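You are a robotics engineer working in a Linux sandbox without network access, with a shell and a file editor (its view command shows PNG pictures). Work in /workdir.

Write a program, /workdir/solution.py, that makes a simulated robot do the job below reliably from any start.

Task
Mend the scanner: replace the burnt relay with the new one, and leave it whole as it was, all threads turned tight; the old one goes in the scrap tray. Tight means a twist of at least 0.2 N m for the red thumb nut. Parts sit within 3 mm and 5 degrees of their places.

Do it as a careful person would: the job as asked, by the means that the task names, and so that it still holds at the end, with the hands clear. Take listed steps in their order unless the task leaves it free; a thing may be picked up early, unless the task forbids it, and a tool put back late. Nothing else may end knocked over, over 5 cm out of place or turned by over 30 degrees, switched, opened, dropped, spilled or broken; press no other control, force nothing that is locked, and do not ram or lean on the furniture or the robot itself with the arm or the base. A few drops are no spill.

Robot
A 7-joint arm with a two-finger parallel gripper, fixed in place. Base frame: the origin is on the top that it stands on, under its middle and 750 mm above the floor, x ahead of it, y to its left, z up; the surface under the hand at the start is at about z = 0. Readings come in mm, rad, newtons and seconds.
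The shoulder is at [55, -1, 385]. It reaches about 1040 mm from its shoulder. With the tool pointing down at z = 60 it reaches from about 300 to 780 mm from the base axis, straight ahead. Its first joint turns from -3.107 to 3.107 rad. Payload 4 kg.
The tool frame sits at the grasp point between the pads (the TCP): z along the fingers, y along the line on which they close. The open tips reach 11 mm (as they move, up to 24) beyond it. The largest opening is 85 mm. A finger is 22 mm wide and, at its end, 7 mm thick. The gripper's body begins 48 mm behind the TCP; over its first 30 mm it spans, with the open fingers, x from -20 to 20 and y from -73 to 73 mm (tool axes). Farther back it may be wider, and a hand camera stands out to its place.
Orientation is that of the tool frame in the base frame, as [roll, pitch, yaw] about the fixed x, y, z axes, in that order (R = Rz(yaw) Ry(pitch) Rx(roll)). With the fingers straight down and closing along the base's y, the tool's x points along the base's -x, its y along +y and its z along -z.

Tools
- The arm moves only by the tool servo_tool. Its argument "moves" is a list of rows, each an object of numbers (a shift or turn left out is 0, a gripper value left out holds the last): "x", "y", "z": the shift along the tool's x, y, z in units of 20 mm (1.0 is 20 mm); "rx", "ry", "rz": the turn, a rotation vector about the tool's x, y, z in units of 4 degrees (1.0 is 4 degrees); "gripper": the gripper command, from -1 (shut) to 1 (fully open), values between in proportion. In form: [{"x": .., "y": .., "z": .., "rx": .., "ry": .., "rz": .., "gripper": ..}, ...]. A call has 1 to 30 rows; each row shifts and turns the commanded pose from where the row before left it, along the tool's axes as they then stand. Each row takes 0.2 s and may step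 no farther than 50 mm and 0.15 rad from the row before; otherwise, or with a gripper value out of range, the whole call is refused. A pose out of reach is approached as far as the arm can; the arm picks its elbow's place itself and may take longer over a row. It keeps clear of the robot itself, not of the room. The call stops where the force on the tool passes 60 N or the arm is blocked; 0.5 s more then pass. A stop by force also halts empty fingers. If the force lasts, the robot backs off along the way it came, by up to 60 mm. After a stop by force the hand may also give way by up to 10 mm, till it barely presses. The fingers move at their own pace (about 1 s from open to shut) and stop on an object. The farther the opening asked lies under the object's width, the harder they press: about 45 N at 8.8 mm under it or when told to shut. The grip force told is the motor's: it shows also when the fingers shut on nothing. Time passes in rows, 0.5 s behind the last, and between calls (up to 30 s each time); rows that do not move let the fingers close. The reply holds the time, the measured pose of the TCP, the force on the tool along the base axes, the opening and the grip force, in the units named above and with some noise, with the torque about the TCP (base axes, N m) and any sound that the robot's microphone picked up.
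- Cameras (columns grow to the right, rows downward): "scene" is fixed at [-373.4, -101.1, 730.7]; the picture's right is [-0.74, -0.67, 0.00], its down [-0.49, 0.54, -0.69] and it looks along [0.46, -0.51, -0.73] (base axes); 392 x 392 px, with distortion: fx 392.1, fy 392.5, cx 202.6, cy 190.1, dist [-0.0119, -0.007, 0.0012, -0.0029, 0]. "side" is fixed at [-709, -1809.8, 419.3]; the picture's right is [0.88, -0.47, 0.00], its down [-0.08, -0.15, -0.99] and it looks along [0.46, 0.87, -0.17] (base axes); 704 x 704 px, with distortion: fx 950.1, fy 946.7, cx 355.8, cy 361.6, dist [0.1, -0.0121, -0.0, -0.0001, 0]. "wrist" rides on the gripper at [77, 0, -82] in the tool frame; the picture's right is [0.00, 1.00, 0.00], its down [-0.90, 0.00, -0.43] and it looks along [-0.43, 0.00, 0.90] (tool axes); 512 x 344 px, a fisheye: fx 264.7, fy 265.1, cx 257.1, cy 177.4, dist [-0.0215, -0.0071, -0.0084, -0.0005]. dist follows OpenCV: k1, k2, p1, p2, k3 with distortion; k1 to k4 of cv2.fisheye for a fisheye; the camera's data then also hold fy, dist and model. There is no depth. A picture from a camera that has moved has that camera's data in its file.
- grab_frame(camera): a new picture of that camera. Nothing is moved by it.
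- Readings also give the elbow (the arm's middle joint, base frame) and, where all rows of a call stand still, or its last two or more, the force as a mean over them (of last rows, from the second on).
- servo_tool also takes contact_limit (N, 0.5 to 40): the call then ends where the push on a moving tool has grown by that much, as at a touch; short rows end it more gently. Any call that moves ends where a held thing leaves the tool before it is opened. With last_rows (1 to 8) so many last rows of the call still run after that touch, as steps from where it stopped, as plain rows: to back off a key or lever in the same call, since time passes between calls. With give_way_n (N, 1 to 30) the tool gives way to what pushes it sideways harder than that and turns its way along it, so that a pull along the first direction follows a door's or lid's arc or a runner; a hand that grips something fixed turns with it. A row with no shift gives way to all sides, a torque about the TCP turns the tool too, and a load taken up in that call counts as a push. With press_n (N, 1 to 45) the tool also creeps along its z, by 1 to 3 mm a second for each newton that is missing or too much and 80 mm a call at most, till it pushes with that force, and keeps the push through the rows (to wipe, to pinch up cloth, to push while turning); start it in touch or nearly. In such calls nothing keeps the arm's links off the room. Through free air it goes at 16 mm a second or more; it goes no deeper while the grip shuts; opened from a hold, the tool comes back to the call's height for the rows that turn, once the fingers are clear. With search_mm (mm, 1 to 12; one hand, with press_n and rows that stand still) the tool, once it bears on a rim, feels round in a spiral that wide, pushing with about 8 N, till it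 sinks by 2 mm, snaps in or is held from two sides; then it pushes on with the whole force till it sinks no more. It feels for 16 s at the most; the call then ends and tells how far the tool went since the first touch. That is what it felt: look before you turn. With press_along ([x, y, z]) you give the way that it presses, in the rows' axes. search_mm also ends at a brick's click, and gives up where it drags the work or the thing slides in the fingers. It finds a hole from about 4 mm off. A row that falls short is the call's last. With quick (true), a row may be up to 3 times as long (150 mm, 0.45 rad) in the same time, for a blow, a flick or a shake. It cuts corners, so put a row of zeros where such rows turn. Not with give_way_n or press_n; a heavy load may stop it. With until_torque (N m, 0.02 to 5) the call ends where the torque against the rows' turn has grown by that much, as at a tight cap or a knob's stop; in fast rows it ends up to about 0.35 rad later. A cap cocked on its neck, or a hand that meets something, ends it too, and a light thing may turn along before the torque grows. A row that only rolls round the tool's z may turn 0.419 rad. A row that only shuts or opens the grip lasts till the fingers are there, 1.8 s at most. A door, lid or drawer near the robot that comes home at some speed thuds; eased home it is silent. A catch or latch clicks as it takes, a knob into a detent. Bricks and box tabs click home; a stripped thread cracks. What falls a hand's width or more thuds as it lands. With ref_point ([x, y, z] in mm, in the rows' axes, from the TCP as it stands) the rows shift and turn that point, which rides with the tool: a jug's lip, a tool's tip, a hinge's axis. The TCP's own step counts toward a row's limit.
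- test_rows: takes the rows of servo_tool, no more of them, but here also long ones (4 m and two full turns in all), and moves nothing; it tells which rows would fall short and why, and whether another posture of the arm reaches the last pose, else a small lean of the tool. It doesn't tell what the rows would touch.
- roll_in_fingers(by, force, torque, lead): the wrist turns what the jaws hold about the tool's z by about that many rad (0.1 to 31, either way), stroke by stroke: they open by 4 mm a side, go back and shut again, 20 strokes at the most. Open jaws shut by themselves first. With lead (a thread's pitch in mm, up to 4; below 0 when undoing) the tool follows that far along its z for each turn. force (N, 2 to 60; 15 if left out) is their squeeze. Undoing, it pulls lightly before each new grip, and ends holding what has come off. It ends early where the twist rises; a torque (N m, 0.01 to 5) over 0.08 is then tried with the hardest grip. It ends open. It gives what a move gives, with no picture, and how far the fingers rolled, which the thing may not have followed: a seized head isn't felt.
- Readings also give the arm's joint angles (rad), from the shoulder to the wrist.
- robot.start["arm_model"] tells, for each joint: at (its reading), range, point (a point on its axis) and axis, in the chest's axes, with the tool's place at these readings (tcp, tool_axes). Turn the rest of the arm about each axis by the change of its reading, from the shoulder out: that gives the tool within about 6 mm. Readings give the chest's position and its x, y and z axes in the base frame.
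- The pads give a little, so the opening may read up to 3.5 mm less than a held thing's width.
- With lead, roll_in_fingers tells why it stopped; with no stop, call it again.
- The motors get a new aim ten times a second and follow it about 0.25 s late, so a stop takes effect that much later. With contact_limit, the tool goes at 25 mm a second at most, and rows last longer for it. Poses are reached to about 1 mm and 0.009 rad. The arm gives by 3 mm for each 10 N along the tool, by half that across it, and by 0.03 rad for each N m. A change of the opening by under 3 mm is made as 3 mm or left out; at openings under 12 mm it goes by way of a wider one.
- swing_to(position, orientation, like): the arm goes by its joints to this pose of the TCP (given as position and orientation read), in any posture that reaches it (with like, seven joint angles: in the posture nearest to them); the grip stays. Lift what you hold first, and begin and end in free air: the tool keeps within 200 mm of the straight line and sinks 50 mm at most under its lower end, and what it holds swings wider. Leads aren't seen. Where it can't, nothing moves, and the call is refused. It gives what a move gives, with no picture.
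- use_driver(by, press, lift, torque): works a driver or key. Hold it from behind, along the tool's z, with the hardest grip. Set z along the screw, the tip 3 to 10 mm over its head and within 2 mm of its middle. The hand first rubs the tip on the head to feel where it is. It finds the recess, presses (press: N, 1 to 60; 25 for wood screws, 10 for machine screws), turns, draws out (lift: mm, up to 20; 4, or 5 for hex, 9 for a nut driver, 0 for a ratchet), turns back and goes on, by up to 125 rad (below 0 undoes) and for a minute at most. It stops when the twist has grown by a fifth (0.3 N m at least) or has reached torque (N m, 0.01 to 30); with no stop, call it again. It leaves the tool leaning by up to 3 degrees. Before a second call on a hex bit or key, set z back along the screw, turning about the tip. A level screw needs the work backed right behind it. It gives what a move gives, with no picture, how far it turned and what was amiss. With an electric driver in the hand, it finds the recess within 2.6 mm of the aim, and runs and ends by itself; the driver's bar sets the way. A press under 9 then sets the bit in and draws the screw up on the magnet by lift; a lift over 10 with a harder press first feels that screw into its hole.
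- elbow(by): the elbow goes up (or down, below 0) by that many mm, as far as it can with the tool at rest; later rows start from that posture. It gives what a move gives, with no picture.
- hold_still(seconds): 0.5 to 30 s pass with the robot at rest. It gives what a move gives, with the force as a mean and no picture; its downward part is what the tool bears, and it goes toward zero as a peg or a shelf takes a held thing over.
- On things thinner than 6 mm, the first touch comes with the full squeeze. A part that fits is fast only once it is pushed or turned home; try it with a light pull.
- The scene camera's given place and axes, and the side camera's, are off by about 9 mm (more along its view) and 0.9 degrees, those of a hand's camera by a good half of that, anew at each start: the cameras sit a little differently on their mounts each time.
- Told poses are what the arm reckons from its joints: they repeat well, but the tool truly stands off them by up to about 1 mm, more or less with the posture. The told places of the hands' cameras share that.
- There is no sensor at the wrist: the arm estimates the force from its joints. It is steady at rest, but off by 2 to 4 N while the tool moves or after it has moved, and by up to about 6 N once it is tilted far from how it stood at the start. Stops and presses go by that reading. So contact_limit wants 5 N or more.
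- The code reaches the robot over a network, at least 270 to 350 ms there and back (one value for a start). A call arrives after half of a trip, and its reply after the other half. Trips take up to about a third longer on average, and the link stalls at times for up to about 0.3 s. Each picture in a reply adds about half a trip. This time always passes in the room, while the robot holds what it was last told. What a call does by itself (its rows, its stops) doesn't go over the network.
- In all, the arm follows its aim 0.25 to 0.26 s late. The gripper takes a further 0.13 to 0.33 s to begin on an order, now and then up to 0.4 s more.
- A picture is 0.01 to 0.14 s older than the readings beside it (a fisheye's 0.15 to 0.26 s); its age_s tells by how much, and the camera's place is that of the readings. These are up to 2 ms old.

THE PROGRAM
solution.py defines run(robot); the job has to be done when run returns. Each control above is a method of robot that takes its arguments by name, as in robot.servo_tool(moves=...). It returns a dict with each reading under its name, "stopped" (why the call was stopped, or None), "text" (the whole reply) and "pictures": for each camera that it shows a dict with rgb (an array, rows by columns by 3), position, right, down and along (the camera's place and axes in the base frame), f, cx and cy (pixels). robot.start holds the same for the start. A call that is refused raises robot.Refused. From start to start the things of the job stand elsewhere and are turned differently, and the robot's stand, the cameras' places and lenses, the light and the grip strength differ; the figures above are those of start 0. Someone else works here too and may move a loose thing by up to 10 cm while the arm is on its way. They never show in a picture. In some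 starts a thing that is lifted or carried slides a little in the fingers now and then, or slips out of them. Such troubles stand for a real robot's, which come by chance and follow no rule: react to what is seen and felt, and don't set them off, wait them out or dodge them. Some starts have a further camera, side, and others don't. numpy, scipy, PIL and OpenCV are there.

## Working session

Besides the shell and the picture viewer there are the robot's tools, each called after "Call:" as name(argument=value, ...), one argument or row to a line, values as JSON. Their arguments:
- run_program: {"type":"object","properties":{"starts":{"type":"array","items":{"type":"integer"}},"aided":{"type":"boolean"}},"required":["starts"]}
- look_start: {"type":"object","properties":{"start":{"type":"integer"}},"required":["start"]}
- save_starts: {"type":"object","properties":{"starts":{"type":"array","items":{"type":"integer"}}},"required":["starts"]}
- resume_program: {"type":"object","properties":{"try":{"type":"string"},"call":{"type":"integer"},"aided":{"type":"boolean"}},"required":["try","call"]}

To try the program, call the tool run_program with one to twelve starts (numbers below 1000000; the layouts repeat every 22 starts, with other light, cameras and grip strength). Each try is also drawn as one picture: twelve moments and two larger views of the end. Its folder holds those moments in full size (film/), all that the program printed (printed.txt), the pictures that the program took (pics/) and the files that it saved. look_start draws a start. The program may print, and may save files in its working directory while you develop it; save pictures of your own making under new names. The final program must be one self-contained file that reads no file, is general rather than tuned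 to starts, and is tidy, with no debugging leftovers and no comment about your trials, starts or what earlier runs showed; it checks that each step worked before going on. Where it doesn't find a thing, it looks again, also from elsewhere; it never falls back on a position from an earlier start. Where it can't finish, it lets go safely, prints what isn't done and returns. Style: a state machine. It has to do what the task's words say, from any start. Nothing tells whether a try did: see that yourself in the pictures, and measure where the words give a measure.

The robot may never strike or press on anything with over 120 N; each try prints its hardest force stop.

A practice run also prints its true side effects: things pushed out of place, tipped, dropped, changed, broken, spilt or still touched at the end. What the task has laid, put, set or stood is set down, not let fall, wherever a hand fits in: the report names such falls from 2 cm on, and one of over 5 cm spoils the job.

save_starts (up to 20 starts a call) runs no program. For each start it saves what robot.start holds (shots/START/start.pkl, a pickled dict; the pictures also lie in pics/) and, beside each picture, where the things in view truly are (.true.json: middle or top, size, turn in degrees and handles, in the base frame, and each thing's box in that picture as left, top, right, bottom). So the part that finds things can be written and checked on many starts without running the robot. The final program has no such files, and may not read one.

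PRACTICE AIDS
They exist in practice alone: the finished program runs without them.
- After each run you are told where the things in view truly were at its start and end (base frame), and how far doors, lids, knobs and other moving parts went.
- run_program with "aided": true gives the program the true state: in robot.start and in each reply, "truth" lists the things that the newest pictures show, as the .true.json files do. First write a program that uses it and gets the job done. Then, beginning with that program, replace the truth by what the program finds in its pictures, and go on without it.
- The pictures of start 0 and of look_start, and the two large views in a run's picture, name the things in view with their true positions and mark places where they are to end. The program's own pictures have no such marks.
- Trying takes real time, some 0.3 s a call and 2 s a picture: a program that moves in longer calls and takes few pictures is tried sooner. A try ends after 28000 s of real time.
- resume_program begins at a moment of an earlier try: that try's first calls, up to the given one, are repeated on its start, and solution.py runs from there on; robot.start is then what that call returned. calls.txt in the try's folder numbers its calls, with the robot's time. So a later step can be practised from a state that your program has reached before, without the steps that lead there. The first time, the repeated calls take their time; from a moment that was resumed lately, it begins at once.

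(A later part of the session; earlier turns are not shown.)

Call:
run_program(
  starts=[0,1,3,4,5,6,8,9,11,15,16,21],
  aided=true,
)

```text
start 0: the program ran to its end; ended at 49 s after 24 calls; force stops 0; side effects: none; picture: runs/013_start0/film.png
truly, at the start (base frame, mm): relay scanner middle [9.0, -340.0, 54.0], turned -146.0 degrees; orange hold-down bar middle [9.0, -340.0, 63.0], turned -146.0 degrees; driver board middle [9.0, -340.0, 81.0], turned -146.0 degrees; shield plate middle [9.0, -340.0, 101.0], turned -146.0 degrees; blue relay middle [54.0, -310.0, 39.0], turned -146.0 degrees; blue relay middle [24.0, -330.0, 39.0], turned -146.0 degrees; new relay middle [47.0, -735.0, 8.0], turned 50.0 degrees; blue relay middle [-36.0, -370.0, 39.0], turned -146.0 degrees; red thumb nut middle [82.0, -292.0, 103.0], turned -146.0 degrees; red thumb nut middle [-64.0, -389.0, 103.0], turned -146.0 degrees; burnt relay middle [-6.0, -350.0, 39.0], turned -146.0 degrees; scrap tray top [55.0, -563.0, 4.0], turned 145.0 degrees; scanner leaflet middle [302.0, -521.0, 133.0], turned -90.0 degrees; scrap tray middle [55.0, -563.0, 15.0], turned 145.0 degrees
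truly, at the end (base frame, mm): relay scanner middle [9.0, -340.0, 54.0], turned -146.0 degrees; orange hold-down bar middle [9.0, -340.0, 63.0], turned -146.0 degrees; driver board middle [9.0, -340.0, 81.0], turned -146.0 degrees; shield plate middle [9.0, -340.0, 101.0], turned -146.0 degrees; blue relay middle [54.0, -310.0, 39.0], turned -146.0 degrees; blue relay middle [24.0, -330.0, 39.0], turned -146.0 degrees; new relay middle [47.0, -735.0, 8.0], turned 50.0 degrees; blue relay middle [-36.0, -370.0, 39.0], turned -146.0 degrees; red thumb nut middle [82.0, -292.0, 103.0], turned -146.0 degrees; red thumb nut middle [-64.0, -389.0, 103.0], turned -146.0 degrees; burnt relay middle [-6.0, -350.0, 39.0], turned -146.0 degrees; scrap tray top [55.0, -563.0, 4.0], turned 145.0 degrees; scrap tray middle [55.0, -563.0, 15.0], turned 145.0 degrees; relay holder middle [-79.0, -667.0, 8.0], turned -82.0 degrees; scanner leaflet middle [302.0, -521.0, 133.0], turned -90.0 degrees; yellow patch lead middle [92.0, -934.0, 3.0]
go 1.5 [ 159.4 -447.7  334.9] e [ 0.   0.  -0.1] [0. 0. 0.] F [-0.5, -0.4, -1.7] T [0.16, -0.13, -0.12] op 85.2 0.1
go 4.9 [  11.2 -325.4  335.7] e [0.2 0.9 0.7] [0. 3. 3.] F [-2.7, -2.3, -1.7] T [0.21, -0.35, 0.09] op 85.2 0.1
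pic wrist A
go 8.2 [ -24.  -553.1  336.3] e [-0.9  0.7  1.3] [ 1.  5. -1.] F [-1.0, -1.4, -2.2] T [0.09, -0.21, -0.13] op 85.2 0.1
pic wrist B
go 13.8 [   8.3 -339.7  181.3] e [-0.7  0.3  1.3] [ 3.  4. -0.] F [-0.8, -2.1, -0.9] T [0.35, -0.2, 0.01] op 85.2 0.1
pic wrist cal-90
go 18.4 [   9.  -339.5  180.2] e [0.  0.5 0.2] [ 1.  5. -5.] F [0.0, -2.4, -0.9] T [0.32, 0.04, -0.11] op 85.2 0.1
pic wrist cal0
go 22.4 [   9.4 -339.8  180.1] e [0.4 0.2 0.1] [ 3.  4. -4.] F [-2.5, -2.3, -1.8] T [0.4, -0.35, 0.01] op 85.2 0.1
pic wrist cal90
go 27.1 [   9.3 -339.8  180.5] e [0.3 0.2 0.5] [-2.  1. -5.] F [-1.9, -0.4, -1.1] T [0.14, -0.29, -0.05] op 85.2 0.1
pic wrist cal180
go 33.0 [   8.8 -340.2  201.2] e [-0.2 -0.2  1.2] [ 2. -2. -1.] F [-2.1, -1.4, -1.3] T [0.2, -0.29, -0.09] op 85.2 0.0
go 35.8 [  47.4 -689.9  200.1] e [-0.4 -0.   0.1] [ 7.  3. -3.] F [-0.6, -2.5, -1.1] T [0.34, -0.16, -0.19] op 85.2 0.1
go 37.4 [  47.1 -689.1  110.6] e [-0.7  0.8  0.6] [ 5.  1. -3.] F [-2.1, -0.4, -2.3] T [0.04, -0.18, 0.15] op 85.2 0.0
pic wrist new relay
go 41.5 [  46.5 -689.8  110.6] e [-1.3  0.1  0.6] [ 1.  3. -1.] F [-1.3, -1.1, -2.3] T [0.07, -0.12, 0.05] op 85.2 0.0
pic wrist new relay
go 43.5 [  47.2 -689.2  200.6] e [-0.6  0.7  0.6] [ 2.  2. -5.] F [-1.9, -2.8, -3.2] T [0.36, -0.27, 0.17] op 85.2 0.3
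go 45.8 [  55.1 -562.5  200.7] e [0.1 0.5 0.7] [-0. -2. -3.] F [-1.0, -1.4, -3.4] T [0.06, -0.32, 0.08] op 85.2 0.1
go 47.1 [  54.9 -562.7  151.5] e [-0.1  0.3  1.5] [ 2. -2. -3.] F [-0.6, -1.8, -0.6] T [0.22, -0.07, 0.0] op 85.2 0.2
pic wrist scrap tray
go 48.8 [  54.8 -562.3  200.9] e [-0.2  0.7  0.9] [-0. -2. -3.] F [-2.2, -0.5, -1.3] T [0.19, -0.51, -0.03] op 85.2 0.1

start 1: the program ran to its end; ended at 51 s after 24 calls; force stops 0; side effects: none; picture: runs/013_start1/film.png
truly, at the start (base frame, mm): relay scanner middle [70.0, 316.0, 54.0], turned 29.0 degrees; orange hold-down bar middle [70.0, 316.0, 63.0], turned 29.0 degrees; driver board middle [70.0, 316.0, 81.0], turned 29.0 degrees; shield plate middle [70.0, 316.0, 101.0], turned 29.0 degrees; blue relay middle [22.0, 290.0, 39.0], turned 29.0 degrees; blue relay middle [54.0, 307.0, 39.0], turned 29.0 degrees; new relay middle [228.0, 758.0, 8.0], turned -151.0 degrees; blue relay middle [117.0, 342.0, 39.0], turned 29.0 degrees; red thumb nut middle [-8.0, 274.0, 103.0], turned 29.0 degrees; red thumb nut middle [147.0, 358.0, 103.0], turned 29.0 degrees; burnt relay middle [85.0, 325.0, 39.0], turned 29.0 degrees; scrap tray top [2.0, 546.0, 4.0], turned -75.0 degrees; scanner leaflet middle [-181.0, 563.0, 133.0], turned 90.0 degrees; scrap tray middle [2.0, 546.0, 15.0], turned -75.0 degrees; relay holder middle [150.0, 564.0, 8.0], turned 72.0 degrees
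truly, at the end (base frame, mm): relay scanner middle [70.0, 316.0, 54.0], turned 29.0 degrees; orange hold-down bar middle [70.0, 316.0, 63.0], turned 29.0 degrees; driver board middle [70.0, 316.0, 81.0], turned 29.0 degrees; shield plate middle [70.0, 316.0, 101.0], turned 29.0 degrees; blue relay middle [22.0, 290.0, 39.0], turned 29.0 degrees; blue relay middle [54.0, 307.0, 39.0], turned 29.0 degrees; new relay middle [228.0, 758.0, 8.0], turned -151.0 degrees; blue relay middle [117.0, 342.0, 39.0], turned 29.0 degrees; red thumb nut middle [-8.0, 274.0, 103.0], turned 29.0 degrees; red thumb nut middle [147.0, 358.0, 103.0], turned 29.0 degrees; burnt relay middle [85.0, 325.0, 39.0], turned 29.0 degrees; scrap tray top [2.0, 546.0, 4.0], turned -75.0 degrees; scrap tray middle [2.0, 546.0, 15.0], turned -75.0 degrees; scanner leaflet middle [-181.0, 563.0, 133.0], turned 90.0 degrees; relay holder middle [150.0, 564.0, 8.0], turned 72.0 degrees; orange patch lead middle [-28.0, 934.0, 3.0]
go 1.0 [-98.  449.4 337.3] e [-0.2 -0.1  0.1] [0. 0. 0.] F [0.0, 0.0, 0.0] T [0.0, 0.01, 0.0] op 85.1 0.1
go 5.4 [ 69.8 329.7 335.2] e [-0.6 -0.1  0.2] [ 2. -0. -0.] F [-2.5, -0.9, 0.2] T [0.16, -0.31, -0.07] op 85.1 0.1
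pic wrist A
go 8.4 [ 77.6 559.8 334.5] e [-0.1  0.1 -0.5] [-2. -1.  3.] F [-1.8, -1.8, 1.4] T [0.21, -0.11, 0.0] op 85.1 0.0
pic wrist B
go 14.5 [ 69.2 316.  180.6] e [-0.8  0.   0.6] [-2.  3. -3.] F [-2.2, 1.6, 2.3] T [-0.29, -0.25, 0.07] op 85.1 0.2
pic wrist cal-90
go 18.5 [ 69.7 315.6 180.9] e [-0.3 -0.4  0.9] [-1. -1.  4.] F [-0.9, 0.1, 1.7] T [0.05, -0.08, 0.01] op 85.1 0.1
pic wrist cal0
go 22.7 [ 69.5 316.1 180.2] e [-0.5  0.1  0.2] [ 2. -3.  2.] F [-3.7, -0.4, 0.6] T [0.06, -0.29, -0.02] op 85.1 0.0
pic wrist cal90
go 28.0 [ 69.4 316.1 180.9] e [-0.6  0.1  0.9] [ 3.  1. -4.] F [-3.3, 0.2, 1.6] T [-0.17, -0.43, 0.02] op 85.1 0.0
pic wrist cal180
go 34.1 [ 69.8 316.3 201. ] e [-0.2  0.3  1. ] [ 0.  2. -3.] F [-1.1, -0.2, 1.6] T [0.01, -0.21, 0.02] op 85.1 0.0
go 37.3 [209.7 672.7 200.6] e [ 0.4 -1.   0.6] [-5.  1. -2.] F [-1.5, -1.4, 2.0] T [0.09, -0.28, -0.03] op 85.1 0.0
go 38.8 [209.1 673.3 111.1] e [-0.2 -0.4  1.1] [-2. -3. -2.] F [-2.3, 1.1, 2.7] T [-0.14, -0.42, 0.04] op 85.1 0.0
pic wrist new relay
go 43.1 [210.  672.9 110.5] e [ 0.7 -0.8  0.5] [ 1. -4. -1.] F [-3.0, -0.5, 1.1] T [0.17, -0.29, -0.1] op 85.1 0.0
pic wrist new relay
go 45.2 [209.  673.1 201.5] e [-0.3 -0.6  1.5] [ 1. -1. -5.] F [-2.1, 1.0, 0.5] T [-0.12, -0.35, -0.14] op 85.1 0.1
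go 47.7 [  2.  546.2 201.1] e [0.  0.2 1.1] [ 2. -0. -7.] F [-2.1, -0.5, 1.4] T [0.02, -0.3, 0.01] op 85.1 0.0
go 49.0 [  1.6 546.1 151.2] e [-0.4  0.1  1.2] [-2.  1. -5.] F [-3.3, 0.3, 3.4] T [0.01, -0.54, -0.05] op 85.1 0.1
pic wrist scrap tray
go 50.9 [  1.6 546.  201.1] e [-0.4  0.   1.1] [ 1.  2. -7.] F [-0.1, -0.7, 0.7] T [0.15, 0.05, -0.09] op 85.1 0.0

start 3: the program ran to its end; ended at 44 s after 24 calls; force stops 0; side effects: none; picture: runs/013_start3/film.png
truly, at the start (base frame, mm): relay scanner middle [339.0, -141.0, 54.0], turned 9.0 degrees; orange hold-down bar middle [339.0, -141.0, 63.0], turned 9.0 degrees; driver board middle [339.0, -141.0, 81.0], turned 9.0 degrees; shield plate middle [339.0, -141.0, 101.0], turned 9.0 degrees; blue relay middle [286.0, -150.0, 39.0], turned 9.0 degrees; blue relay middle [322.0, -144.0, 39.0], turned 9.0 degrees; new relay middle [627.0, -268.0, 13.0], turned -34.0 degrees; blue relay middle [393.0, -133.0, 39.0], turned 9.0 degrees; red thumb nut middle [253.0, -155.0, 103.0], turned 9.0 degrees; red thumb nut middle [426.0, -127.0, 103.0], turned 9.0 degrees; burnt relay middle [357.0, -139.0, 39.0], turned 9.0 degrees; scrap tray top [609.0, -68.0, 4.0], turned -111.0 degrees; scrap tray middle [609.0, -68.0, 15.0], turned -111.0 degrees; scanner leaflet middle [440.0, 128.0, 133.0], turned 0.0 degrees; relay holder middle [605.0, -236.0, 8.0], turned -34.0 degrees
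truly, at the end (base frame, mm): relay scanner middle [339.0, -141.0, 54.0], turned 9.0 degrees; orange hold-down bar middle [339.0, -141.0, 63.0], turned 9.0 degrees; driver board middle [339.0, -141.0, 81.0], turned 9.0 degrees; shield plate middle [339.0, -141.0, 101.0], turned 9.0 degrees; blue relay middle [286.0, -150.0, 39.0], turned 9.0 degrees; blue relay middle [322.0, -144.0, 39.0], turned 9.0 degrees; new relay middle [627.0, -268.0, 13.0], turned -34.0 degrees; blue relay middle [393.0, -133.0, 39.0], turned 9.0 degrees; red thumb nut middle [253.0, -155.0, 103.0], turned 9.0 degrees; red thumb nut middle [426.0, -127.0, 103.0], turned 9.0 degrees; burnt relay middle [357.0, -139.0, 39.0], turned 9.0 degrees; scrap tray top [609.0, -68.0, 4.0], turned -111.0 degrees; scrap tray middle [609.0, -68.0, 15.0], turned -111.0 degrees; relay holder middle [605.0, -236.0, 8.0], turned -34.0 degrees; scanner leaflet middle [440.0, 128.0, 133.0], turned 0.0 degrees; yellow patch lead middle [934.0, -108.0, 3.0]
go 1.0 [ 479.6 -139.2  359.8] e [0. 0. 0.] [0. 0. 0.] F [0.1, 0.0, 0.1] T [0.02, 0.01, -0.01] op 85.2 0.1
go 6.4 [ 354.  -149.4  334.9] e [-0.5 -0.6 -0.1] [ 1. -1.  4.] F [0.2, -0.3, 0.4] T [0.07, 0.01, -0.13] op 85.2 0.1
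pic wrist A
go 9.0 [ 559.9 -253.   334.9] e [ 0.1 -0.4 -0.1] [1. 1. 0.] F [0.1, 1.2, -1.3] T [-0.31, -0.05, -0.11] op 85.2 0.1
pic wrist B
go 12.4 [ 337.9 -141.4  180.3] e [-1.1 -0.4  0.3] [-2. -2.  4.] F [-0.1, -0.7, -0.8] T [-0.04, -0.17, -0.01] op 85.2 0.0
pic wrist cal-90
go 16.3 [ 339.2 -141.5  180.3] e [ 0.2 -0.5  0.3] [-3. -3. -1.] F [0.5, 0.8, -1.6] T [-0.21, 0.04, -0.2] op 85.2 0.0
pic wrist cal0
go 20.3 [ 338.8 -141.7  180.3] e [-0.2 -0.7  0.3] [-4. -4.  1.] F [0.3, 0.4, -1.0] T [-0.25, 0.0, -0.12] op 85.2 0.0
pic wrist cal90
go 22.8 [ 338.3 -141.2  180. ] e [-0.7 -0.2  0. ] [-2.  2.  0.] F [0.1, -0.2, -0.2] T [-0.04, 0.08, -0.17] op 85.2 0.0
pic wrist cal180
go 28.6 [ 338.9 -141.1  200.9] e [-0.1 -0.1  0.9] [ 2. -4. -0.] F [0.9, 0.2, -1.2] T [-0.1, 0.19, -0.06] op 85.2 0.0
go 31.2 [ 626.8 -267.8  200.8] e [-0.2  0.2  0.8] [-5.  0.  4.] F [0.0, 1.0, -1.5] T [-0.23, -0.05, -0.03] op 85.2 0.1
go 32.8 [ 627.  -268.8  111.1] e [ 0.  -0.8  1.1] [ 2. -1.  2.] F [1.1, 0.5, 0.7] T [-0.21, 0.08, -0.05] op 85.2 0.0
pic wrist new relay
go 36.8 [ 626.5 -268.1  111.4] e [-0.5 -0.1  1.4] [-2. -3. -1.] F [0.3, 0.4, -0.6] T [-0.14, 0.03, -0.11] op 85.2 0.0
pic wrist new relay
go 38.7 [ 626.4 -267.9  201.6] e [-0.6  0.1  1.6] [-2. -3. -0.] F [-0.3, 0.5, -0.2] T [-0.07, 0.0, 0.05] op 85.2 0.0
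go 40.8 [608.8 -68.  200.6] e [-0.2  0.   0.6] [-1.  3.  0.] F [-0.2, 0.2, -2.2] T [-0.14, -0.04, 0.01] op 85.2 0.1
go 42.0 [609.1 -68.3 150.9] e [ 0.1 -0.3  0.9] [0. 5. 0.] F [-0.7, 0.4, -0.4] T [-0.04, -0.06, -0.08] op 85.2 0.1
pic wrist scrap tray
go 43.7 [608.3 -67.9 200.9] e [-0.7  0.1  0.9] [-0.  2.  0.] F [0.5, -0.4, -0.3] T [0.01, 0.14, -0.04] op 85.2 0.0

start 4: the program ran to its end; ended at 43 s after 24 calls; force stops 0; side effects: none; picture: runs/013_start4/film.png
truly, at the start (base frame, mm): relay scanner middle [368.0, 172.0, 54.0], turned 101.0 degrees; orange hold-down bar middle [368.0, 172.0, 63.0], turned 101.0 degrees; driver board middle [368.0, 172.0, 81.0], turned 101.0 degrees; shield plate middle [368.0, 172.0, 101.0], turned 101.0 degrees; blue relay middle [378.0, 119.0, 39.0], turned 101.0 degrees; blue relay middle [371.0, 154.0, 39.0], turned 101.0 degrees; new relay middle [381.0, 375.0, 8.0], turned -50.0 degrees; blue relay middle [357.0, 225.0, 39.0], turned 101.0 degrees; red thumb nut middle [385.0, 86.0, 103.0], turned 101.0 degrees; red thumb nut middle [350.0, 258.0, 103.0], turned 101.0 degrees; burnt relay middle [364.0, 190.0, 39.0], turned 101.0 degrees; scrap tray top [501.0, 480.0, 4.0], turned -124.0 degrees; scanner leaflet middle [222.0, 469.0, 133.0], turned 47.0 degrees; scrap tray middle [501.0, 480.0, 15.0], turned -124.0 degrees; relay holder middle [480.0, 333.0, 8.0], turned 21.0 degrees
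truly, at the end (base frame, mm): relay scanner middle [368.0, 172.0, 54.0], turned 101.0 degrees; orange hold-down bar middle [368.0, 172.0, 63.0], turned 101.0 degrees; driver board middle [368.0, 172.0, 81.0], turned 101.0 degrees; shield plate middle [368.0, 172.0, 101.0], turned 101.0 degrees; blue relay middle [378.0, 119.0, 39.0], turned 101.0 degrees; blue relay middle [371.0, 154.0, 39.0], turned 101.0 degrees; new relay middle [381.0, 375.0, 8.0], turned -50.0 degrees; blue relay middle [357.0, 225.0, 39.0], turned 101.0 degrees; red thumb nut middle [385.0, 86.0, 103.0], turned 101.0 degrees; red thumb nut middle [350.0, 258.0, 103.0], turned 101.0 degrees; burnt relay middle [364.0, 190.0, 39.0], turned 101.0 degrees; scrap tray top [501.0, 480.0, 4.0], turned -124.0 degrees; scrap tray middle [501.0, 480.0, 15.0], turned -124.0 degrees; relay holder middle [480.0, 333.0, 8.0], turned 21.0 degrees; scanner leaflet middle [222.0, 469.0, 133.0], turned 47.0 degrees; yellow patch lead middle [701.0, 620.0, 3.0]
go 1.0 [219.8 496.9 335.2] e [-0.3 -0.3  0.2] [0. 0. 0.] F [-0.7, -0.8, -0.3] T [0.11, -0.02, 0.05] op 85.2 0.1
go 6.4 [348.1 160.8 334.7] e [-0.  -0.1 -0.3] [-1. -1.  0.] F [0.3, -0.2, -1.0] T [-0.02, -0.06, -0.12] op 85.2 0.0
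pic wrist A
go 9.0 [548.9 272.7 335. ] e [-0.  -0.3  0. ] [-3.  3. -2.] F [-0.8, -3.0, -0.2] T [0.26, -0.01, 0.01] op 85.2 0.1
pic wrist B
go 11.9 [367.3 172.1 180.1] e [-0.7  0.1  0.1] [-2. -3.  4.] F [-0.6, -0.7, -0.2] T [0.19, 0.07, 0.07] op 85.2 0.1
pic wrist cal-90
go 15.8 [368.  171.8 180. ] e [ 0.  -0.2  0. ] [-2. -2.  0.] F [0.2, -2.2, 0.3] T [0.29, 0.06, 0.11] op 85.2 0.0
pic wrist cal0
go 19.8 [367.4 171.7 180.1] e [-0.6 -0.3  0.1] [4. 1. 1.] F [0.0, 0.0, -1.4] T [-0.07, 0.1, 0.12] op 85.2 0.1
pic wrist cal90
go 21.2 [367.5 171.5 180.2] e [-0.5 -0.5  0.2] [ 3.  1. -5.] F [-2.0, -0.8, -0.8] T [0.04, -0.11, 0.14] op 85.2 0.1
pic wrist cal180
go 27.3 [367.8 172.1 200.6] e [-0.2  0.1  0.6] [ 5. -2. -3.] F [0.7, -0.1, -1.0] T [-0.04, 0.11, 0.0] op 85.2 0.0
go 29.4 [380.2 374.7 200.2] e [-0.8 -0.3  0.2] [-7. -2. -1.] F [-0.8, -2.6, 0.4] T [0.17, -0.05, 0.06] op 85.2 0.0
go 31.0 [381.3 374.7 110.1] e [ 0.3 -0.3  0.1] [-4. -2.  1.] F [-0.6, 1.3, 1.0] T [-0.18, -0.08, 0.06] op 85.2 0.1
pic wrist new relay
go 35.1 [380.8 375.5 111. ] e [-0.2  0.5  1. ] [-2.  0. -4.] F [0.0, -0.8, -1.2] T [0.07, 0.0, -0.03] op 85.2 0.0
pic wrist new relay
go 37.2 [380.6 374.7 200.9] e [-0.4 -0.3  0.9] [-2.  0. -4.] F [1.0, -0.2, -1.8] T [-0.11, 0.03, 0.13] op 85.2 0.0
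go 39.6 [500.6 479.4 200.4] e [-0.4 -0.6  0.4] [-5.  2. -4.] F [-0.3, -2.4, -1.4] T [0.29, -0.06, 0.12] op 85.2 0.1
go 40.8 [500.9 479.9 151.3] e [-0.1 -0.1  1.3] [-4. -1. -2.] F [1.9, -0.5, 0.0] T [0.0, 0.22, 0.01] op 85.2 0.1
pic wrist scrap tray
go 42.5 [501.  479.5 200.5] e [-0.  -0.5  0.5] [-4. -1. -2.] F [-0.3, -0.8, -2.6] T [-0.03, 0.06, 0.08] op 85.2 0.2

start 5: the program ran to its end; ended at 45 s after 24 calls; force stops 0; side effects: none; picture: runs/013_start5/film.png
truly, at the start (base frame, mm): relay scanner middle [362.0, -96.0, 54.0], turned -5.0 degrees; orange hold-down bar middle [362.0, -96.0, 63.0], turned -5.0 degrees; driver board middle [362.0, -96.0, 81.0], turned -5.0 degrees; shield plate middle [362.0, -96.0, 101.0], turned -5.0 degrees; blue relay middle [309.0, -91.0, 39.0], turned -5.0 degrees; blue relay middle [344.0, -94.0, 39.0], turned -5.0 degrees; new relay middle [557.0, -61.0, 8.0], turned -109.0 degrees; blue relay middle [416.0, -100.0, 39.0], turned -5.0 degrees; red thumb nut middle [275.0, -89.0, 103.0], turned -5.0 degrees; red thumb nut middle [450.0, -103.0, 103.0], turned -5.0 degrees; burnt relay middle [380.0, -97.0, 39.0], turned -5.0 degrees; scrap tray top [667.0, -26.0, 4.0], turned -2.0 degrees; relay holder middle [658.0, -223.0, 8.0], turned -14.0 degrees
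truly, at the end (base frame, mm): relay scanner middle [362.0, -96.0, 54.0], turned -5.0 degrees; orange hold-down bar middle [362.0, -96.0, 63.0], turned -5.0 degrees; driver board middle [362.0, -96.0, 81.0], turned -5.0 degrees; shield plate middle [362.0, -96.0, 101.0], turned -5.0 degrees; blue relay middle [309.0, -91.0, 39.0], turned -5.0 degrees; blue relay middle [344.0, -94.0, 39.0], turned -5.0 degrees; new relay middle [557.0, -61.0, 8.0], turned -109.0 degrees; blue relay middle [416.0, -100.0, 39.0], turned -5.0 degrees; red thumb nut middle [275.0, -89.0, 103.0], turned -5.0 degrees; red thumb nut middle [450.0, -103.0, 103.0], turned -5.0 degrees; burnt relay middle [380.0, -97.0, 39.0], turned -5.0 degrees; scrap tray top [667.0, -26.0, 4.0], turned -2.0 degrees; scrap tray middle [667.0, -26.0, 15.0], turned -2.0 degrees; relay holder middle [658.0, -223.0, 8.0], turned -14.0 degrees; scanner leaflet middle [481.0, 175.0, 133.0], turned 1.0 degrees; yellow patch lead middle [934.0, -57.0, 3.0]
go 0.9 [ 390.1 -328.3  342.6] e [-0.2 -0.1  0. ] [0. 0. 0.] F [0.0, -0.1, 0.1] T [0.01, 0.0, 0.0] op 85.1 0.1
go 6.6 [ 374.3 -100.4  335.6] e [-0.2 -0.4  0.6] [ 0. -0. -0.] F [0.1, -0.7, -2.9] T [-0.1, -0.13, 0.26] op 85.1 0.1
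pic wrist A
go 9.4 [ 593.4 -169.6  334. ] e [-0.3  0.  -1. ] [ 3.  3. -1.] F [0.0, -0.6, -2.1] T [-0.15, -0.08, 0.28] op 85.1 0.1
pic wrist B
go 13.3 [361.  -96.6 180.2] e [-1.  -0.6  0.2] [-3.  1.  0.] F [-0.9, 0.0, -0.2] T [-0.11, -0.27, 0.15] op 85.1 0.2
pic wrist cal-90
go 17.2 [361.3 -96.4 180.1] e [-0.7 -0.4  0.1] [-4. -2.  0.] F [0.0, -0.3, -1.4] T [-0.13, -0.01, 0.15] op 85.1 0.1
pic wrist cal0
go 21.1 [361.5 -96.1 179.3] e [-0.5 -0.1 -0.7] [0. 1. 3.] F [-0.5, -0.3, -1.9] T [-0.09, -0.21, 0.14] op 85.1 0.2
pic wrist cal90
go 24.2 [361.6 -96.6 179.8] e [-0.4 -0.6 -0.2] [-2.  0. -0.] F [-0.1, -0.4, -1.0] T [-0.24, -0.08, 0.08] op 85.1 0.1
pic wrist cal180
go 30.1 [362.3 -96.1 200.8] e [ 0.3 -0.1  0.8] [ 1. -3. -1.] F [0.4, -0.9, -1.5] T [-0.03, -0.05, 0.01] op 85.1 0.0
go 32.3 [556.8 -61.  200.4] e [-0.2  0.   0.4] [-0.  4.  4.] F [-0.8, -0.6, -1.7] T [-0.09, -0.24, 0.15] op 85.1 0.0
go 33.8 [556.5 -61.6 110.7] e [-0.5 -0.6  0.7] [-0.  4.  5.] F [-1.3, -0.9, -0.2] T [-0.08, -0.08, 0.14] op 85.1 0.2
pic wrist new relay
go 37.9 [556.1 -61.4 110.2] e [-0.9 -0.4  0.2] [-3. -2.  5.] F [-0.9, 0.6, -2.8] T [-0.2, -0.15, 0.16] op 85.1 0.0
pic wrist new relay
go 40.1 [556.1 -61.4 200.7] e [-0.9 -0.4  0.7] [-3. -5.  1.] F [-0.4, 0.2, -2.1] T [-0.18, -0.04, 0.19] op 85.1 0.1
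go 42.3 [666.3 -25.5 200.9] e [-0.7  0.5  0.9] [-0.  4. -4.] F [-0.6, -0.7, -1.7] T [-0.13, -0.35, 0.22] op 85.1 0.0
go 43.5 [666.6 -26.6 150.2] e [-0.4 -0.6  0.2] [-0.  2.  1.] F [0.5, -0.3, -0.3] T [-0.25, -0.09, 0.35] op 85.1 0.0
pic wrist scrap tray
go 45.2 [666.4 -26.1 200.5] e [-0.6 -0.1  0.5] [ 2. -0. -1.] F [-0.7, -0.3, -1.9] T [-0.12, -0.1, 0.03] op 85.1 0.1

start 6: the program ran to its end; ended at 43 s after 24 calls; force stops 0; side effects: none; picture: runs/013_start6/film.png
truly, at the start (base frame, mm): relay scanner middle [386.0, 195.0, 54.0], turned 100.0 degrees; orange hold-down bar middle [386.0, 195.0, 63.0], turned 100.0 degrees; driver board middle [386.0, 195.0, 81.0], turned 100.0 degrees; shield plate middle [386.0, 195.0, 101.0], turned 100.0 degrees; blue relay middle [395.0, 141.0, 39.0], turned 100.0 degrees; blue relay middle [389.0, 177.0, 39.0], turned 100.0 degrees; new relay middle [677.0, 298.0, 8.0], turned -108.0 degrees; blue relay middle [377.0, 248.0, 39.0], turned 100.0 degrees; red thumb nut middle [401.0, 108.0, 103.0], turned 100.0 degrees; red thumb nut middle [371.0, 281.0, 103.0], turned 100.0 degrees; burnt relay middle [383.0, 212.0, 39.0], turned 100.0 degrees; scrap tray top [495.0, 390.0, 4.0], turned 129.0 degrees; scrap tray middle [495.0, 390.0, 15.0], turned 129.0 degrees; scanner leaflet middle [234.0, 409.0, 133.0], turned 46.0 degrees
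truly, at the end (base frame, mm): relay scanner middle [386.0, 195.0, 54.0], turned 100.0 degrees; orange hold-down bar middle [386.0, 195.0, 63.0], turned 100.0 degrees; driver board middle [386.0, 195.0, 81.0], turned 100.0 degrees; shield plate middle [386.0, 195.0, 101.0], turned 100.0 degrees; blue relay middle [395.0, 141.0, 39.0], turned 100.0 degrees; blue relay middle [389.0, 177.0, 39.0], turned 100.0 degrees; new relay middle [677.0, 298.0, 8.0], turned -108.0 degrees; blue relay middle [377.0, 248.0, 39.0], turned 100.0 degrees; red thumb nut middle [401.0, 108.0, 103.0], turned 100.0 degrees; red thumb nut middle [371.0, 281.0, 103.0], turned 100.0 degrees; burnt relay middle [383.0, 212.0, 39.0], turned 100.0 degrees; scrap tray top [495.0, 390.0, 4.0], turned 129.0 degrees; scrap tray middle [495.0, 390.0, 15.0], turned 129.0 degrees; relay holder middle [623.0, 482.0, 8.0], turned 9.0 degrees; scanner leaflet middle [234.0, 409.0, 133.0], turned 46.0 degrees; yellow patch lead middle [737.0, 585.0, 3.0]
go 0.9 [458.  220.1 343.6] e [-0.1  0.   0. ] [0. 0. 0.] F [0.1, -0.2, 0.0] T [0.01, -0.02, 0.01] op 85.1 0.0
go 6.4 [343.3 169.4 335.3] e [ 0.1 -0.   0.3] [-2.  1. -0.] F [1.9, 2.5, 1.4] T [-0.35, 0.26, -0.04] op 85.1 0.0
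pic wrist A
go 9.1 [540.7 287.6 334.6] e [ 0.1  0.1 -0.4] [-5.  2.  3.] F [-0.1, 1.3, 1.4] T [-0.27, -0.13, -0.07] op 85.1 0.1
pic wrist B
go 11.8 [385.7 194.8 180.1] e [-0.3 -0.2  0.1] [-0. -2. -2.] F [1.2, 0.4, 1.6] T [-0.01, 0.09, 0.17] op 85.1 0.0
pic wrist cal-90
go 15.8 [385.7 194.9 180.3] e [-0.3 -0.1  0.3] [ 0. -2.  2.] F [0.9, 2.3, 1.6] T [-0.29, 0.09, 0.11] op 85.1 0.1
pic wrist cal0
go 19.8 [385.7 194.9 179.9] e [-0.3 -0.1 -0.1] [-1. -1.  0.] F [1.6, 1.2, 2.8] T [-0.18, 0.15, 0.08] op 85.1 0.0
pic wrist cal90
go 21.3 [386.1 194.7 180. ] e [ 0.1 -0.3  0. ] [ 1. -2. -4.] F [1.2, 0.4, 2.3] T [0.05, 0.13, 0.06] op 85.1 0.1
pic wrist cal180
go 27.4 [385.6 194.4 201.4] e [-0.4 -0.6  1.4] [ 4.  0. -0.] F [0.2, 0.2, -0.6] T [0.07, -0.04, 0.09] op 85.1 0.0
go 29.9 [677.4 298.3 200.8] e [0.4 0.3 0.8] [ 1. -0. -1.] F [-0.7, 0.9, 2.3] T [-0.22, -0.18, 0.01] op 85.1 0.1
go 31.5 [676.6 297.2 110.6] e [-0.4 -0.8  0.6] [ 1. -1.  1.] F [0.5, 0.2, -0.7] T [0.02, 0.02, 0.17] op 85.1 0.2
pic wrist new relay
go 35.7 [676.9 297.2 110.6] e [-0.1 -0.8  0.6] [-0. -2.  2.] F [-0.6, 0.8, 0.4] T [-0.11, -0.15, 0.07] op 85.1 0.1
pic wrist new relay
go 37.6 [676.2 297.9 201.3] e [-0.8 -0.1  1.3] [ 2. -2.  0.] F [0.4, 1.1, 1.7] T [-0.06, 0.1, 0.07] op 85.1 0.0
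go 39.7 [494.2 389.6 201.4] e [-0.8 -0.4  1.4] [-1. -5. -3.] F [1.2, 0.7, 1.4] T [0.02, 0.05, -0.05] op 85.1 0.0
go 40.9 [494.6 390.1 150.4] e [-0.4  0.1  0.4] [ 0. -3.  0.] F [-0.4, -0.1, 2.3] T [0.02, -0.14, 0.03] op 85.1 0.1
pic wrist scrap tray
go 42.7 [494.5 390.2 200.7] e [-0.5  0.2  0.7] [ 0. -3.  0.] F [0.0, -0.1, -0.3] T [0.03, -0.05, 0.06] op 85.1 0.0

start 8: the program ran to its end; ended at 50 s after 24 calls; force stops 0; side effects: none; picture: runs/013_start8/film.png
truly, at the start (base frame, mm): relay scanner middle [401.0, -143.0, 54.0], turned -22.0 degrees; orange hold-down bar middle [401.0, -143.0, 63.0], turned -22.0 degrees; driver board middle [401.0, -143.0, 81.0], turned -22.0 degrees; shield plate middle [401.0, -143.0, 101.0], turned -22.0 degrees; blue relay middle [351.0, -123.0, 39.0], turned -22.0 degrees; blue relay middle [384.0, -137.0, 39.0], turned -22.0 degrees; new relay middle [484.0, -3.0, 8.0], turned -2.0 degrees; blue relay middle [451.0, -164.0, 39.0], turned -22.0 degrees; red thumb nut middle [319.0, -110.0, 103.0], turned -22.0 degrees; red thumb nut middle [482.0, -177.0, 103.0], turned -22.0 degrees; burnt relay middle [417.0, -150.0, 39.0], turned -22.0 degrees; scrap tray top [633.0, -29.0, 4.0], turned -2.0 degrees; scanner leaflet middle [370.0, 163.0, 133.0], turned -1.0 degrees
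truly, at the end (base frame, mm): relay scanner middle [401.0, -143.0, 54.0], turned -22.0 degrees; orange hold-down bar middle [401.0, -143.0, 63.0], turned -22.0 degrees; driver board middle [401.0, -143.0, 81.0], turned -22.0 degrees; shield plate middle [401.0, -143.0, 101.0], turned -22.0 degrees; blue relay middle [351.0, -123.0, 39.0], turned -22.0 degrees; blue relay middle [384.0, -137.0, 39.0], turned -22.0 degrees; new relay middle [484.0, -3.0, 8.0], turned -2.0 degrees; blue relay middle [451.0, -164.0, 39.0], turned -22.0 degrees; red thumb nut middle [319.0, -110.0, 103.0], turned -22.0 degrees; red thumb nut middle [482.0, -177.0, 103.0], turned -22.0 degrees; burnt relay middle [417.0, -150.0, 39.0], turned -22.0 degrees; scrap tray top [633.0, -29.0, 4.0], turned -2.0 degrees; scrap tray middle [633.0, -29.0, 15.0], turned -2.0 degrees; relay holder middle [711.0, -155.0, 8.0], turned 6.0 degrees; yellow patch lead middle [884.0, -57.0, 3.0]; orange patch lead middle [884.0, 29.0, 3.0]
go 1.0 [405.8 217.1 336.6] e [ 0.1 -0.2  0. ] [-0. -0. -2.] F [-0.1, 0.2, -0.1] T [-0.03, -0.02, 0.0] op 85.1 0.0
go 7.8 [ 363.1 -127.5  334.8] e [-1.2  0.1 -0.2] [ 2.  0. -3.] F [-0.1, 1.3, 0.9] T [-0.25, 0.02, -0.12] op 85.1 0.0
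pic wrist A
go 11.2 [ 575.1 -216.6  334.4] e [-1.3 -0.  -0.6] [-0.  1. -1.] F [-2.8, -0.5, 0.2] T [-0.15, -0.33, 0.24] op 85.1 0.0
pic wrist B
go 15.5 [ 399.9 -142.2  179.7] e [-1.1  0.8 -0.3] [ 4. -2. -0.] F [-0.5, -0.2, -1.2] T [-0.04, -0.13, 0.18] op 85.1 0.1
pic wrist cal-90
go 19.5 [ 399.4 -141.7  179.4] e [-1.6  1.3 -0.6] [-1.  0. -0.] F [-0.1, -0.6, 1.4] T [0.0, 0.07, -0.04] op 85.1 0.0
pic wrist cal0
go 23.6 [ 399.7 -142.3  180.1] e [-1.3  0.7  0.1] [-2.  1. -2.] F [-0.9, -1.1, 0.1] T [-0.11, -0.01, 0.01] op 85.1 0.1
pic wrist cal90
go 27.0 [ 399.6 -142.4  179.9] e [-1.4  0.6 -0.1] [ 3. -2.  1.] F [0.8, -1.6, 1.3] T [0.03, 0.18, 0.19] op 85.1 0.1
pic wrist cal180
go 33.1 [ 399.4 -142.2  200.8] e [-1.6  0.8  0.8] [ 4. -2. -5.] F [0.4, -1.1, -1.0] T [0.07, -0.02, 0.14] op 85.1 0.0
go 35.8 [482.5  -3.4 200.2] e [-1.5 -0.4  0.2] [3. 1. 2.] F [0.1, 0.7, 0.6] T [-0.06, 0.14, -0.03] op 85.1 0.0
go 38.0 [483.2  -3.6 110.2] e [-0.8 -0.6  0.2] [3. 1. 2.] F [0.4, -0.8, 0.6] T [-0.03, 0.15, 0.01] op 85.1 0.0
pic wrist new relay
go 42.1 [483.1  -3.2 110.6] e [-0.9 -0.2  0.6] [-1. -1. -2.] F [-1.8, -0.4, 0.4] T [-0.02, -0.38, 0.09] op 85.1 0.0
pic wrist new relay
go 44.2 [483.1  -2.7 200.9] e [-0.9  0.3  0.9] [-1. -4. -5.] F [-0.5, 1.3, -0.6] T [-0.31, -0.07, 0.12] op 85.1 0.0
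go 46.7 [632.5 -29.4 201. ] e [-0.5 -0.4  1. ] [-0.  3. -3.] F [0.4, 0.2, 0.5] T [-0.14, -0.04, -0.02] op 85.1 0.0
go 48.0 [631.9 -29.2 150.4] e [-1.1 -0.2  0.4] [-1.  2. -0.] F [-1.5, -1.5, -0.5] T [0.07, -0.32, 0.18] op 85.1 0.0
pic wrist scrap tray
go 49.9 [631.8 -29.3 201. ] e [-1.2 -0.3  1. ] [-1.  0. -0.] F [-0.2, 0.2, 0.4] T [-0.08, -0.05, 0.15] op 85.1 0.1

start 9: the program ran to its end; ended at 48 s after 24 calls; force stops 0; side effects: none; picture: runs/013_start9/film.png
truly, at the start (base frame, mm): relay scanner middle [280.0, 368.0, 54.0], turned -10.0 degrees; orange hold-down bar middle [280.0, 368.0, 63.0], turned -10.0 degrees; driver board middle [280.0, 368.0, 81.0], turned -10.0 degrees; shield plate middle [280.0, 368.0, 101.0], turned -10.0 degrees; blue relay middle [227.0, 377.0, 39.0], turned -10.0 degrees; blue relay middle [262.0, 371.0, 39.0], turned -10.0 degrees; new relay middle [508.0, 443.0, 13.0], turned -56.0 degrees; blue relay middle [333.0, 359.0, 39.0], turned -10.0 degrees; red thumb nut middle [193.0, 383.0, 103.0], turned -10.0 degrees; red thumb nut middle [366.0, 353.0, 103.0], turned -10.0 degrees; burnt relay middle [297.0, 365.0, 39.0], turned -10.0 degrees; scrap tray top [414.0, 573.0, 4.0], turned 52.0 degrees; relay holder middle [474.0, 464.0, 8.0], turned 34.0 degrees; scanner leaflet middle [92.0, 541.0, 133.0], turned 43.0 degrees
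truly, at the end (base frame, mm): relay scanner middle [280.0, 368.0, 54.0], turned -10.0 degrees; orange hold-down bar middle [280.0, 368.0, 63.0], turned -10.0 degrees; driver board middle [280.0, 368.0, 81.0], turned -10.0 degrees; shield plate middle [280.0, 368.0, 101.0], turned -10.0 degrees; blue relay middle [227.0, 377.0, 39.0], turned -10.0 degrees; blue relay middle [262.0, 371.0, 39.0], turned -10.0 degrees; new relay middle [508.0, 443.0, 13.0], turned -56.0 degrees; blue relay middle [333.0, 359.0, 39.0], turned -10.0 degrees; red thumb nut middle [193.0, 383.0, 103.0], turned -10.0 degrees; red thumb nut middle [366.0, 353.0, 103.0], turned -10.0 degrees; burnt relay middle [297.0, 365.0, 39.0], turned -10.0 degrees; scrap tray top [414.0, 573.0, 4.0], turned 52.0 degrees; scrap tray middle [414.0, 573.0, 15.0], turned 52.0 degrees; relay holder middle [474.0, 464.0, 8.0], turned 34.0 degrees; yellow patch lead middle [595.0, 726.0, 3.0]; orange patch lead middle [534.0, 787.0, 3.0]
go 0.9 [352.4 299.9 361.6] e [0. 0. 0.] [0. 0. 0.] F [0.0, 0.0, 0.0] T [0.02, -0.01, 0.0] op 85.2 0.0
go 5.6 [229.7 283.1 335.5] e [ 0.4 -0.1  0.5] [3. 5. 2.] F [0.2, 1.2, -2.9] T [-0.18, 0.01, -0.05] op 85.2 0.0
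pic wrist A
go 8.2 [346.9 480.9 335.3] e [-0.4  0.2  0.3] [0. 4. 4.] F [-2.3, 2.6, -3.4] T [-0.28, -0.37, -0.2] op 85.2 0.1
pic wrist B
go 14.2 [279.5 367.5 179.9] e [-0.5 -0.5 -0.1] [ 4. -2.  1.] F [-0.6, 3.3, -2.3] T [-0.53, -0.08, -0.02] op 85.2 0.1
pic wrist cal-90
go 18.0 [279.8 368.6 180.3] e [-0.2  0.6  0.3] [-2.  0.  2.] F [-2.0, 2.9, -2.0] T [-0.36, -0.32, 0.01] op 85.2 0.1
pic wrist cal0
go 21.8 [279.9 368.2 180.3] e [-0.1  0.2  0.3] [3. 5. 2.] F [-2.5, 2.6, -1.2] T [-0.42, -0.4, -0.1] op 85.2 0.0
pic wrist cal90
go 27.1 [280.3 367.7 180.2] e [ 0.3 -0.3  0.2] [3. 3. 4.] F [-0.7, 2.5, -1.5] T [-0.42, -0.04, -0.09] op 85.2 0.1
pic wrist cal180
go 32.9 [279.4 367.8 200.7] e [-0.6 -0.2  0.7] [ 2. -3.  2.] F [-1.3, 2.0, -2.5] T [-0.32, -0.19, 0.11] op 85.2 0.1
go 35.5 [508.  443.3 200. ] e [0.  0.3 0. ] [-4.  5.  2.] F [-0.6, 0.8, -0.9] T [-0.3, -0.19, -0.08] op 85.2 0.0
go 36.9 [507.2 443.6 110.9] e [-0.8  0.6  0.9] [-3.  3.  5.] F [-2.0, 4.1, -2.2] T [-0.66, -0.24, -0.04] op 85.2 0.0
pic wrist new relay
go 40.9 [508.  443.9 110.8] e [0.  0.9 0.8] [-2. -4.  6.] F [0.6, 2.2, -1.5] T [-0.43, 0.27, -0.09] op 85.2 0.2
pic wrist new relay
go 42.7 [507.9 443.5 201.3] e [-0.1  0.5  1.3] [ 0. -4.  2.] F [-0.4, 1.1, -1.5] T [-0.15, 0.01, 0.15] op 85.2 0.1
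go 44.5 [414.  572.8 200.4] e [ 0.  -0.2  0.4] [-2.  3. -3.] F [-1.2, 0.2, -1.0] T [-0.12, 0.01, -0.11] op 85.2 0.0
go 45.7 [413.9 573.  150.5] e [-0.1  0.   0.5] [ 0.  4. -0.] F [-1.3, 2.6, -3.9] T [-0.53, -0.18, -0.08] op 85.2 0.0
pic wrist scrap tray
go 47.4 [413.6 573.5 201.4] e [-0.4  0.5  1.4] [ 2.  3. -0.] F [-0.8, 1.5, -0.6] T [-0.29, -0.04, 0.08] op 85.2 0.1

start 11: the program ran to its end; ended at 47 s after 24 calls; force stops 0; side effects: none; picture: runs/013_start11/film.png
truly, at the start (base frame, mm): relay scanner middle [489.0, 167.0, 54.0], turned 61.0 degrees; orange hold-down bar middle [489.0, 167.0, 63.0], turned 61.0 degrees; driver board middle [489.0, 167.0, 81.0], turned 61.0 degrees; shield plate middle [489.0, 167.0, 101.0], turned 61.0 degrees; blue relay middle [463.0, 120.0, 39.0], turned 61.0 degrees; blue relay middle [480.0, 151.0, 39.0], turned 61.0 degrees; new relay middle [565.0, 467.0, 8.0], turned -19.0 degrees; blue relay middle [515.0, 214.0, 39.0], turned 61.0 degrees; red thumb nut middle [446.0, 90.0, 103.0], turned 61.0 degrees; red thumb nut middle [531.0, 244.0, 103.0], turned 61.0 degrees; burnt relay middle [497.0, 183.0, 39.0], turned 61.0 degrees; scrap tray top [449.0, 365.0, 4.0], turned -145.0 degrees
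truly, at the end (base frame, mm): relay scanner middle [489.0, 167.0, 54.0], turned 61.0 degrees; orange hold-down bar middle [489.0, 167.0, 63.0], turned 61.0 degrees; driver board middle [489.0, 167.0, 81.0], turned 61.0 degrees; shield plate middle [489.0, 167.0, 101.0], turned 61.0 degrees; blue relay middle [463.0, 120.0, 39.0], turned 61.0 degrees; blue relay middle [480.0, 151.0, 39.0], turned 61.0 degrees; new relay middle [565.0, 467.0, 8.0], turned -19.0 degrees; blue relay middle [515.0, 214.0, 39.0], turned 61.0 degrees; red thumb nut middle [446.0, 90.0, 103.0], turned 61.0 degrees; red thumb nut middle [531.0, 244.0, 103.0], turned 61.0 degrees; burnt relay middle [497.0, 183.0, 39.0], turned 61.0 degrees; scrap tray top [449.0, 365.0, 4.0], turned -145.0 degrees; scrap tray middle [449.0, 365.0, 15.0], turned -145.0 degrees; scanner leaflet middle [253.0, 415.0, 133.0], turned 44.0 degrees; relay holder middle [684.0, 319.0, 8.0], turned 56.0 degrees; orange patch lead middle [676.0, 645.0, 3.0]
go 1.1 [ 522.3 -149.7  335.7] e [0.3 0.  0.7] [0. 0. 0.] F [-0.1, -1.8, -0.5] T [0.24, 0.03, -0.16] op 85.2 0.0
go 8.0 [367.9 119.6 334.4] e [ 0.4 -0.1 -0.6] [-0. -0.  1.] F [0.3, -1.3, -0.8] T [0.29, -0.06, 0.11] op 85.2 0.1
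pic wrist A
go 10.8 [582.4 203.3 334.3] e [ 0.5  0.2 -0.7] [ 0.  4. -3.] F [0.0, -0.5, -1.4] T [0.06, 0.08, 0.11] op 85.2 0.0
pic wrist B
go 14.2 [489.1 166.8 180.3] e [ 0.1 -0.2  0.3] [ 1. -1.  0.] F [1.1, -0.7, -0.6] T [0.13, 0.17, -0.03] op 85.2 0.1
pic wrist cal-90
go 18.3 [489.5 167.  180.5] e [0.5 0.  0.5] [ 1. -2. -1.] F [0.3, -0.7, -0.7] T [0.03, 0.22, 0.05] op 85.2 0.1
pic wrist cal0
go 22.4 [489.1 167.1 180.3] e [0.1 0.1 0.3] [-0.  3.  1.] F [1.3, -0.5, -0.2] T [0.11, 0.47, -0.01] op 85.2 0.0
pic wrist cal90
go 24.9 [489.2 166.9 180.3] e [ 0.2 -0.1  0.3] [ 2.  0. -2.] F [0.0, -0.6, -0.7] T [0.09, 0.17, 0.0] op 85.2 0.0
pic wrist cal180
go 31.0 [489.  167.8 201. ] e [0.  0.8 1. ] [1. 2. 3.] F [1.4, -1.6, -0.4] T [0.4, 0.35, -0.07] op 85.2 0.1
go 33.6 [564.9 466.8 200.8] e [-0.1 -0.2  0.8] [-3.  2.  2.] F [0.4, -0.1, 0.1] T [0.05, 0.13, -0.05] op 85.2 0.1
go 35.3 [564.5 466.6 111. ] e [-0.5 -0.4  1. ] [-1.  4.  2.] F [0.9, -0.5, -0.9] T [0.08, 0.18, 0.05] op 85.2 0.1
pic wrist new relay
go 39.5 [564.5 466.9 111.4] e [-0.5 -0.1  1.4] [ 2. -1.  1.] F [-0.5, -0.7, -0.5] T [0.1, -0.03, 0.06] op 85.2 0.1
pic wrist new relay
go 41.5 [564.6 467.2 200.7] e [-0.4  0.2  0.7] [ 3. -1. -1.] F [0.5, -1.8, -0.7] T [0.35, 0.32, -0.1] op 85.2 0.0
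go 43.8 [448.4 364.7 200.9] e [-0.6 -0.3  0.9] [ 0. -5.  0.] F [-0.6, -1.1, -0.6] T [0.22, 0.01, -0.19] op 85.2 0.1
go 45.2 [449.2 365.7 150.9] e [0.2 0.7 0.9] [-3. -2.  3.] F [0.5, -0.6, 0.3] T [0.09, 0.21, -0.13] op 85.2 0.1
pic wrist scrap tray
go 47.0 [449.1 365.  200.8] e [0.1 0.  0.8] [-3. -2.  3.] F [0.7, -0.5, -0.8] T [-0.02, 0.29, 0.04] op 85.2 0.0

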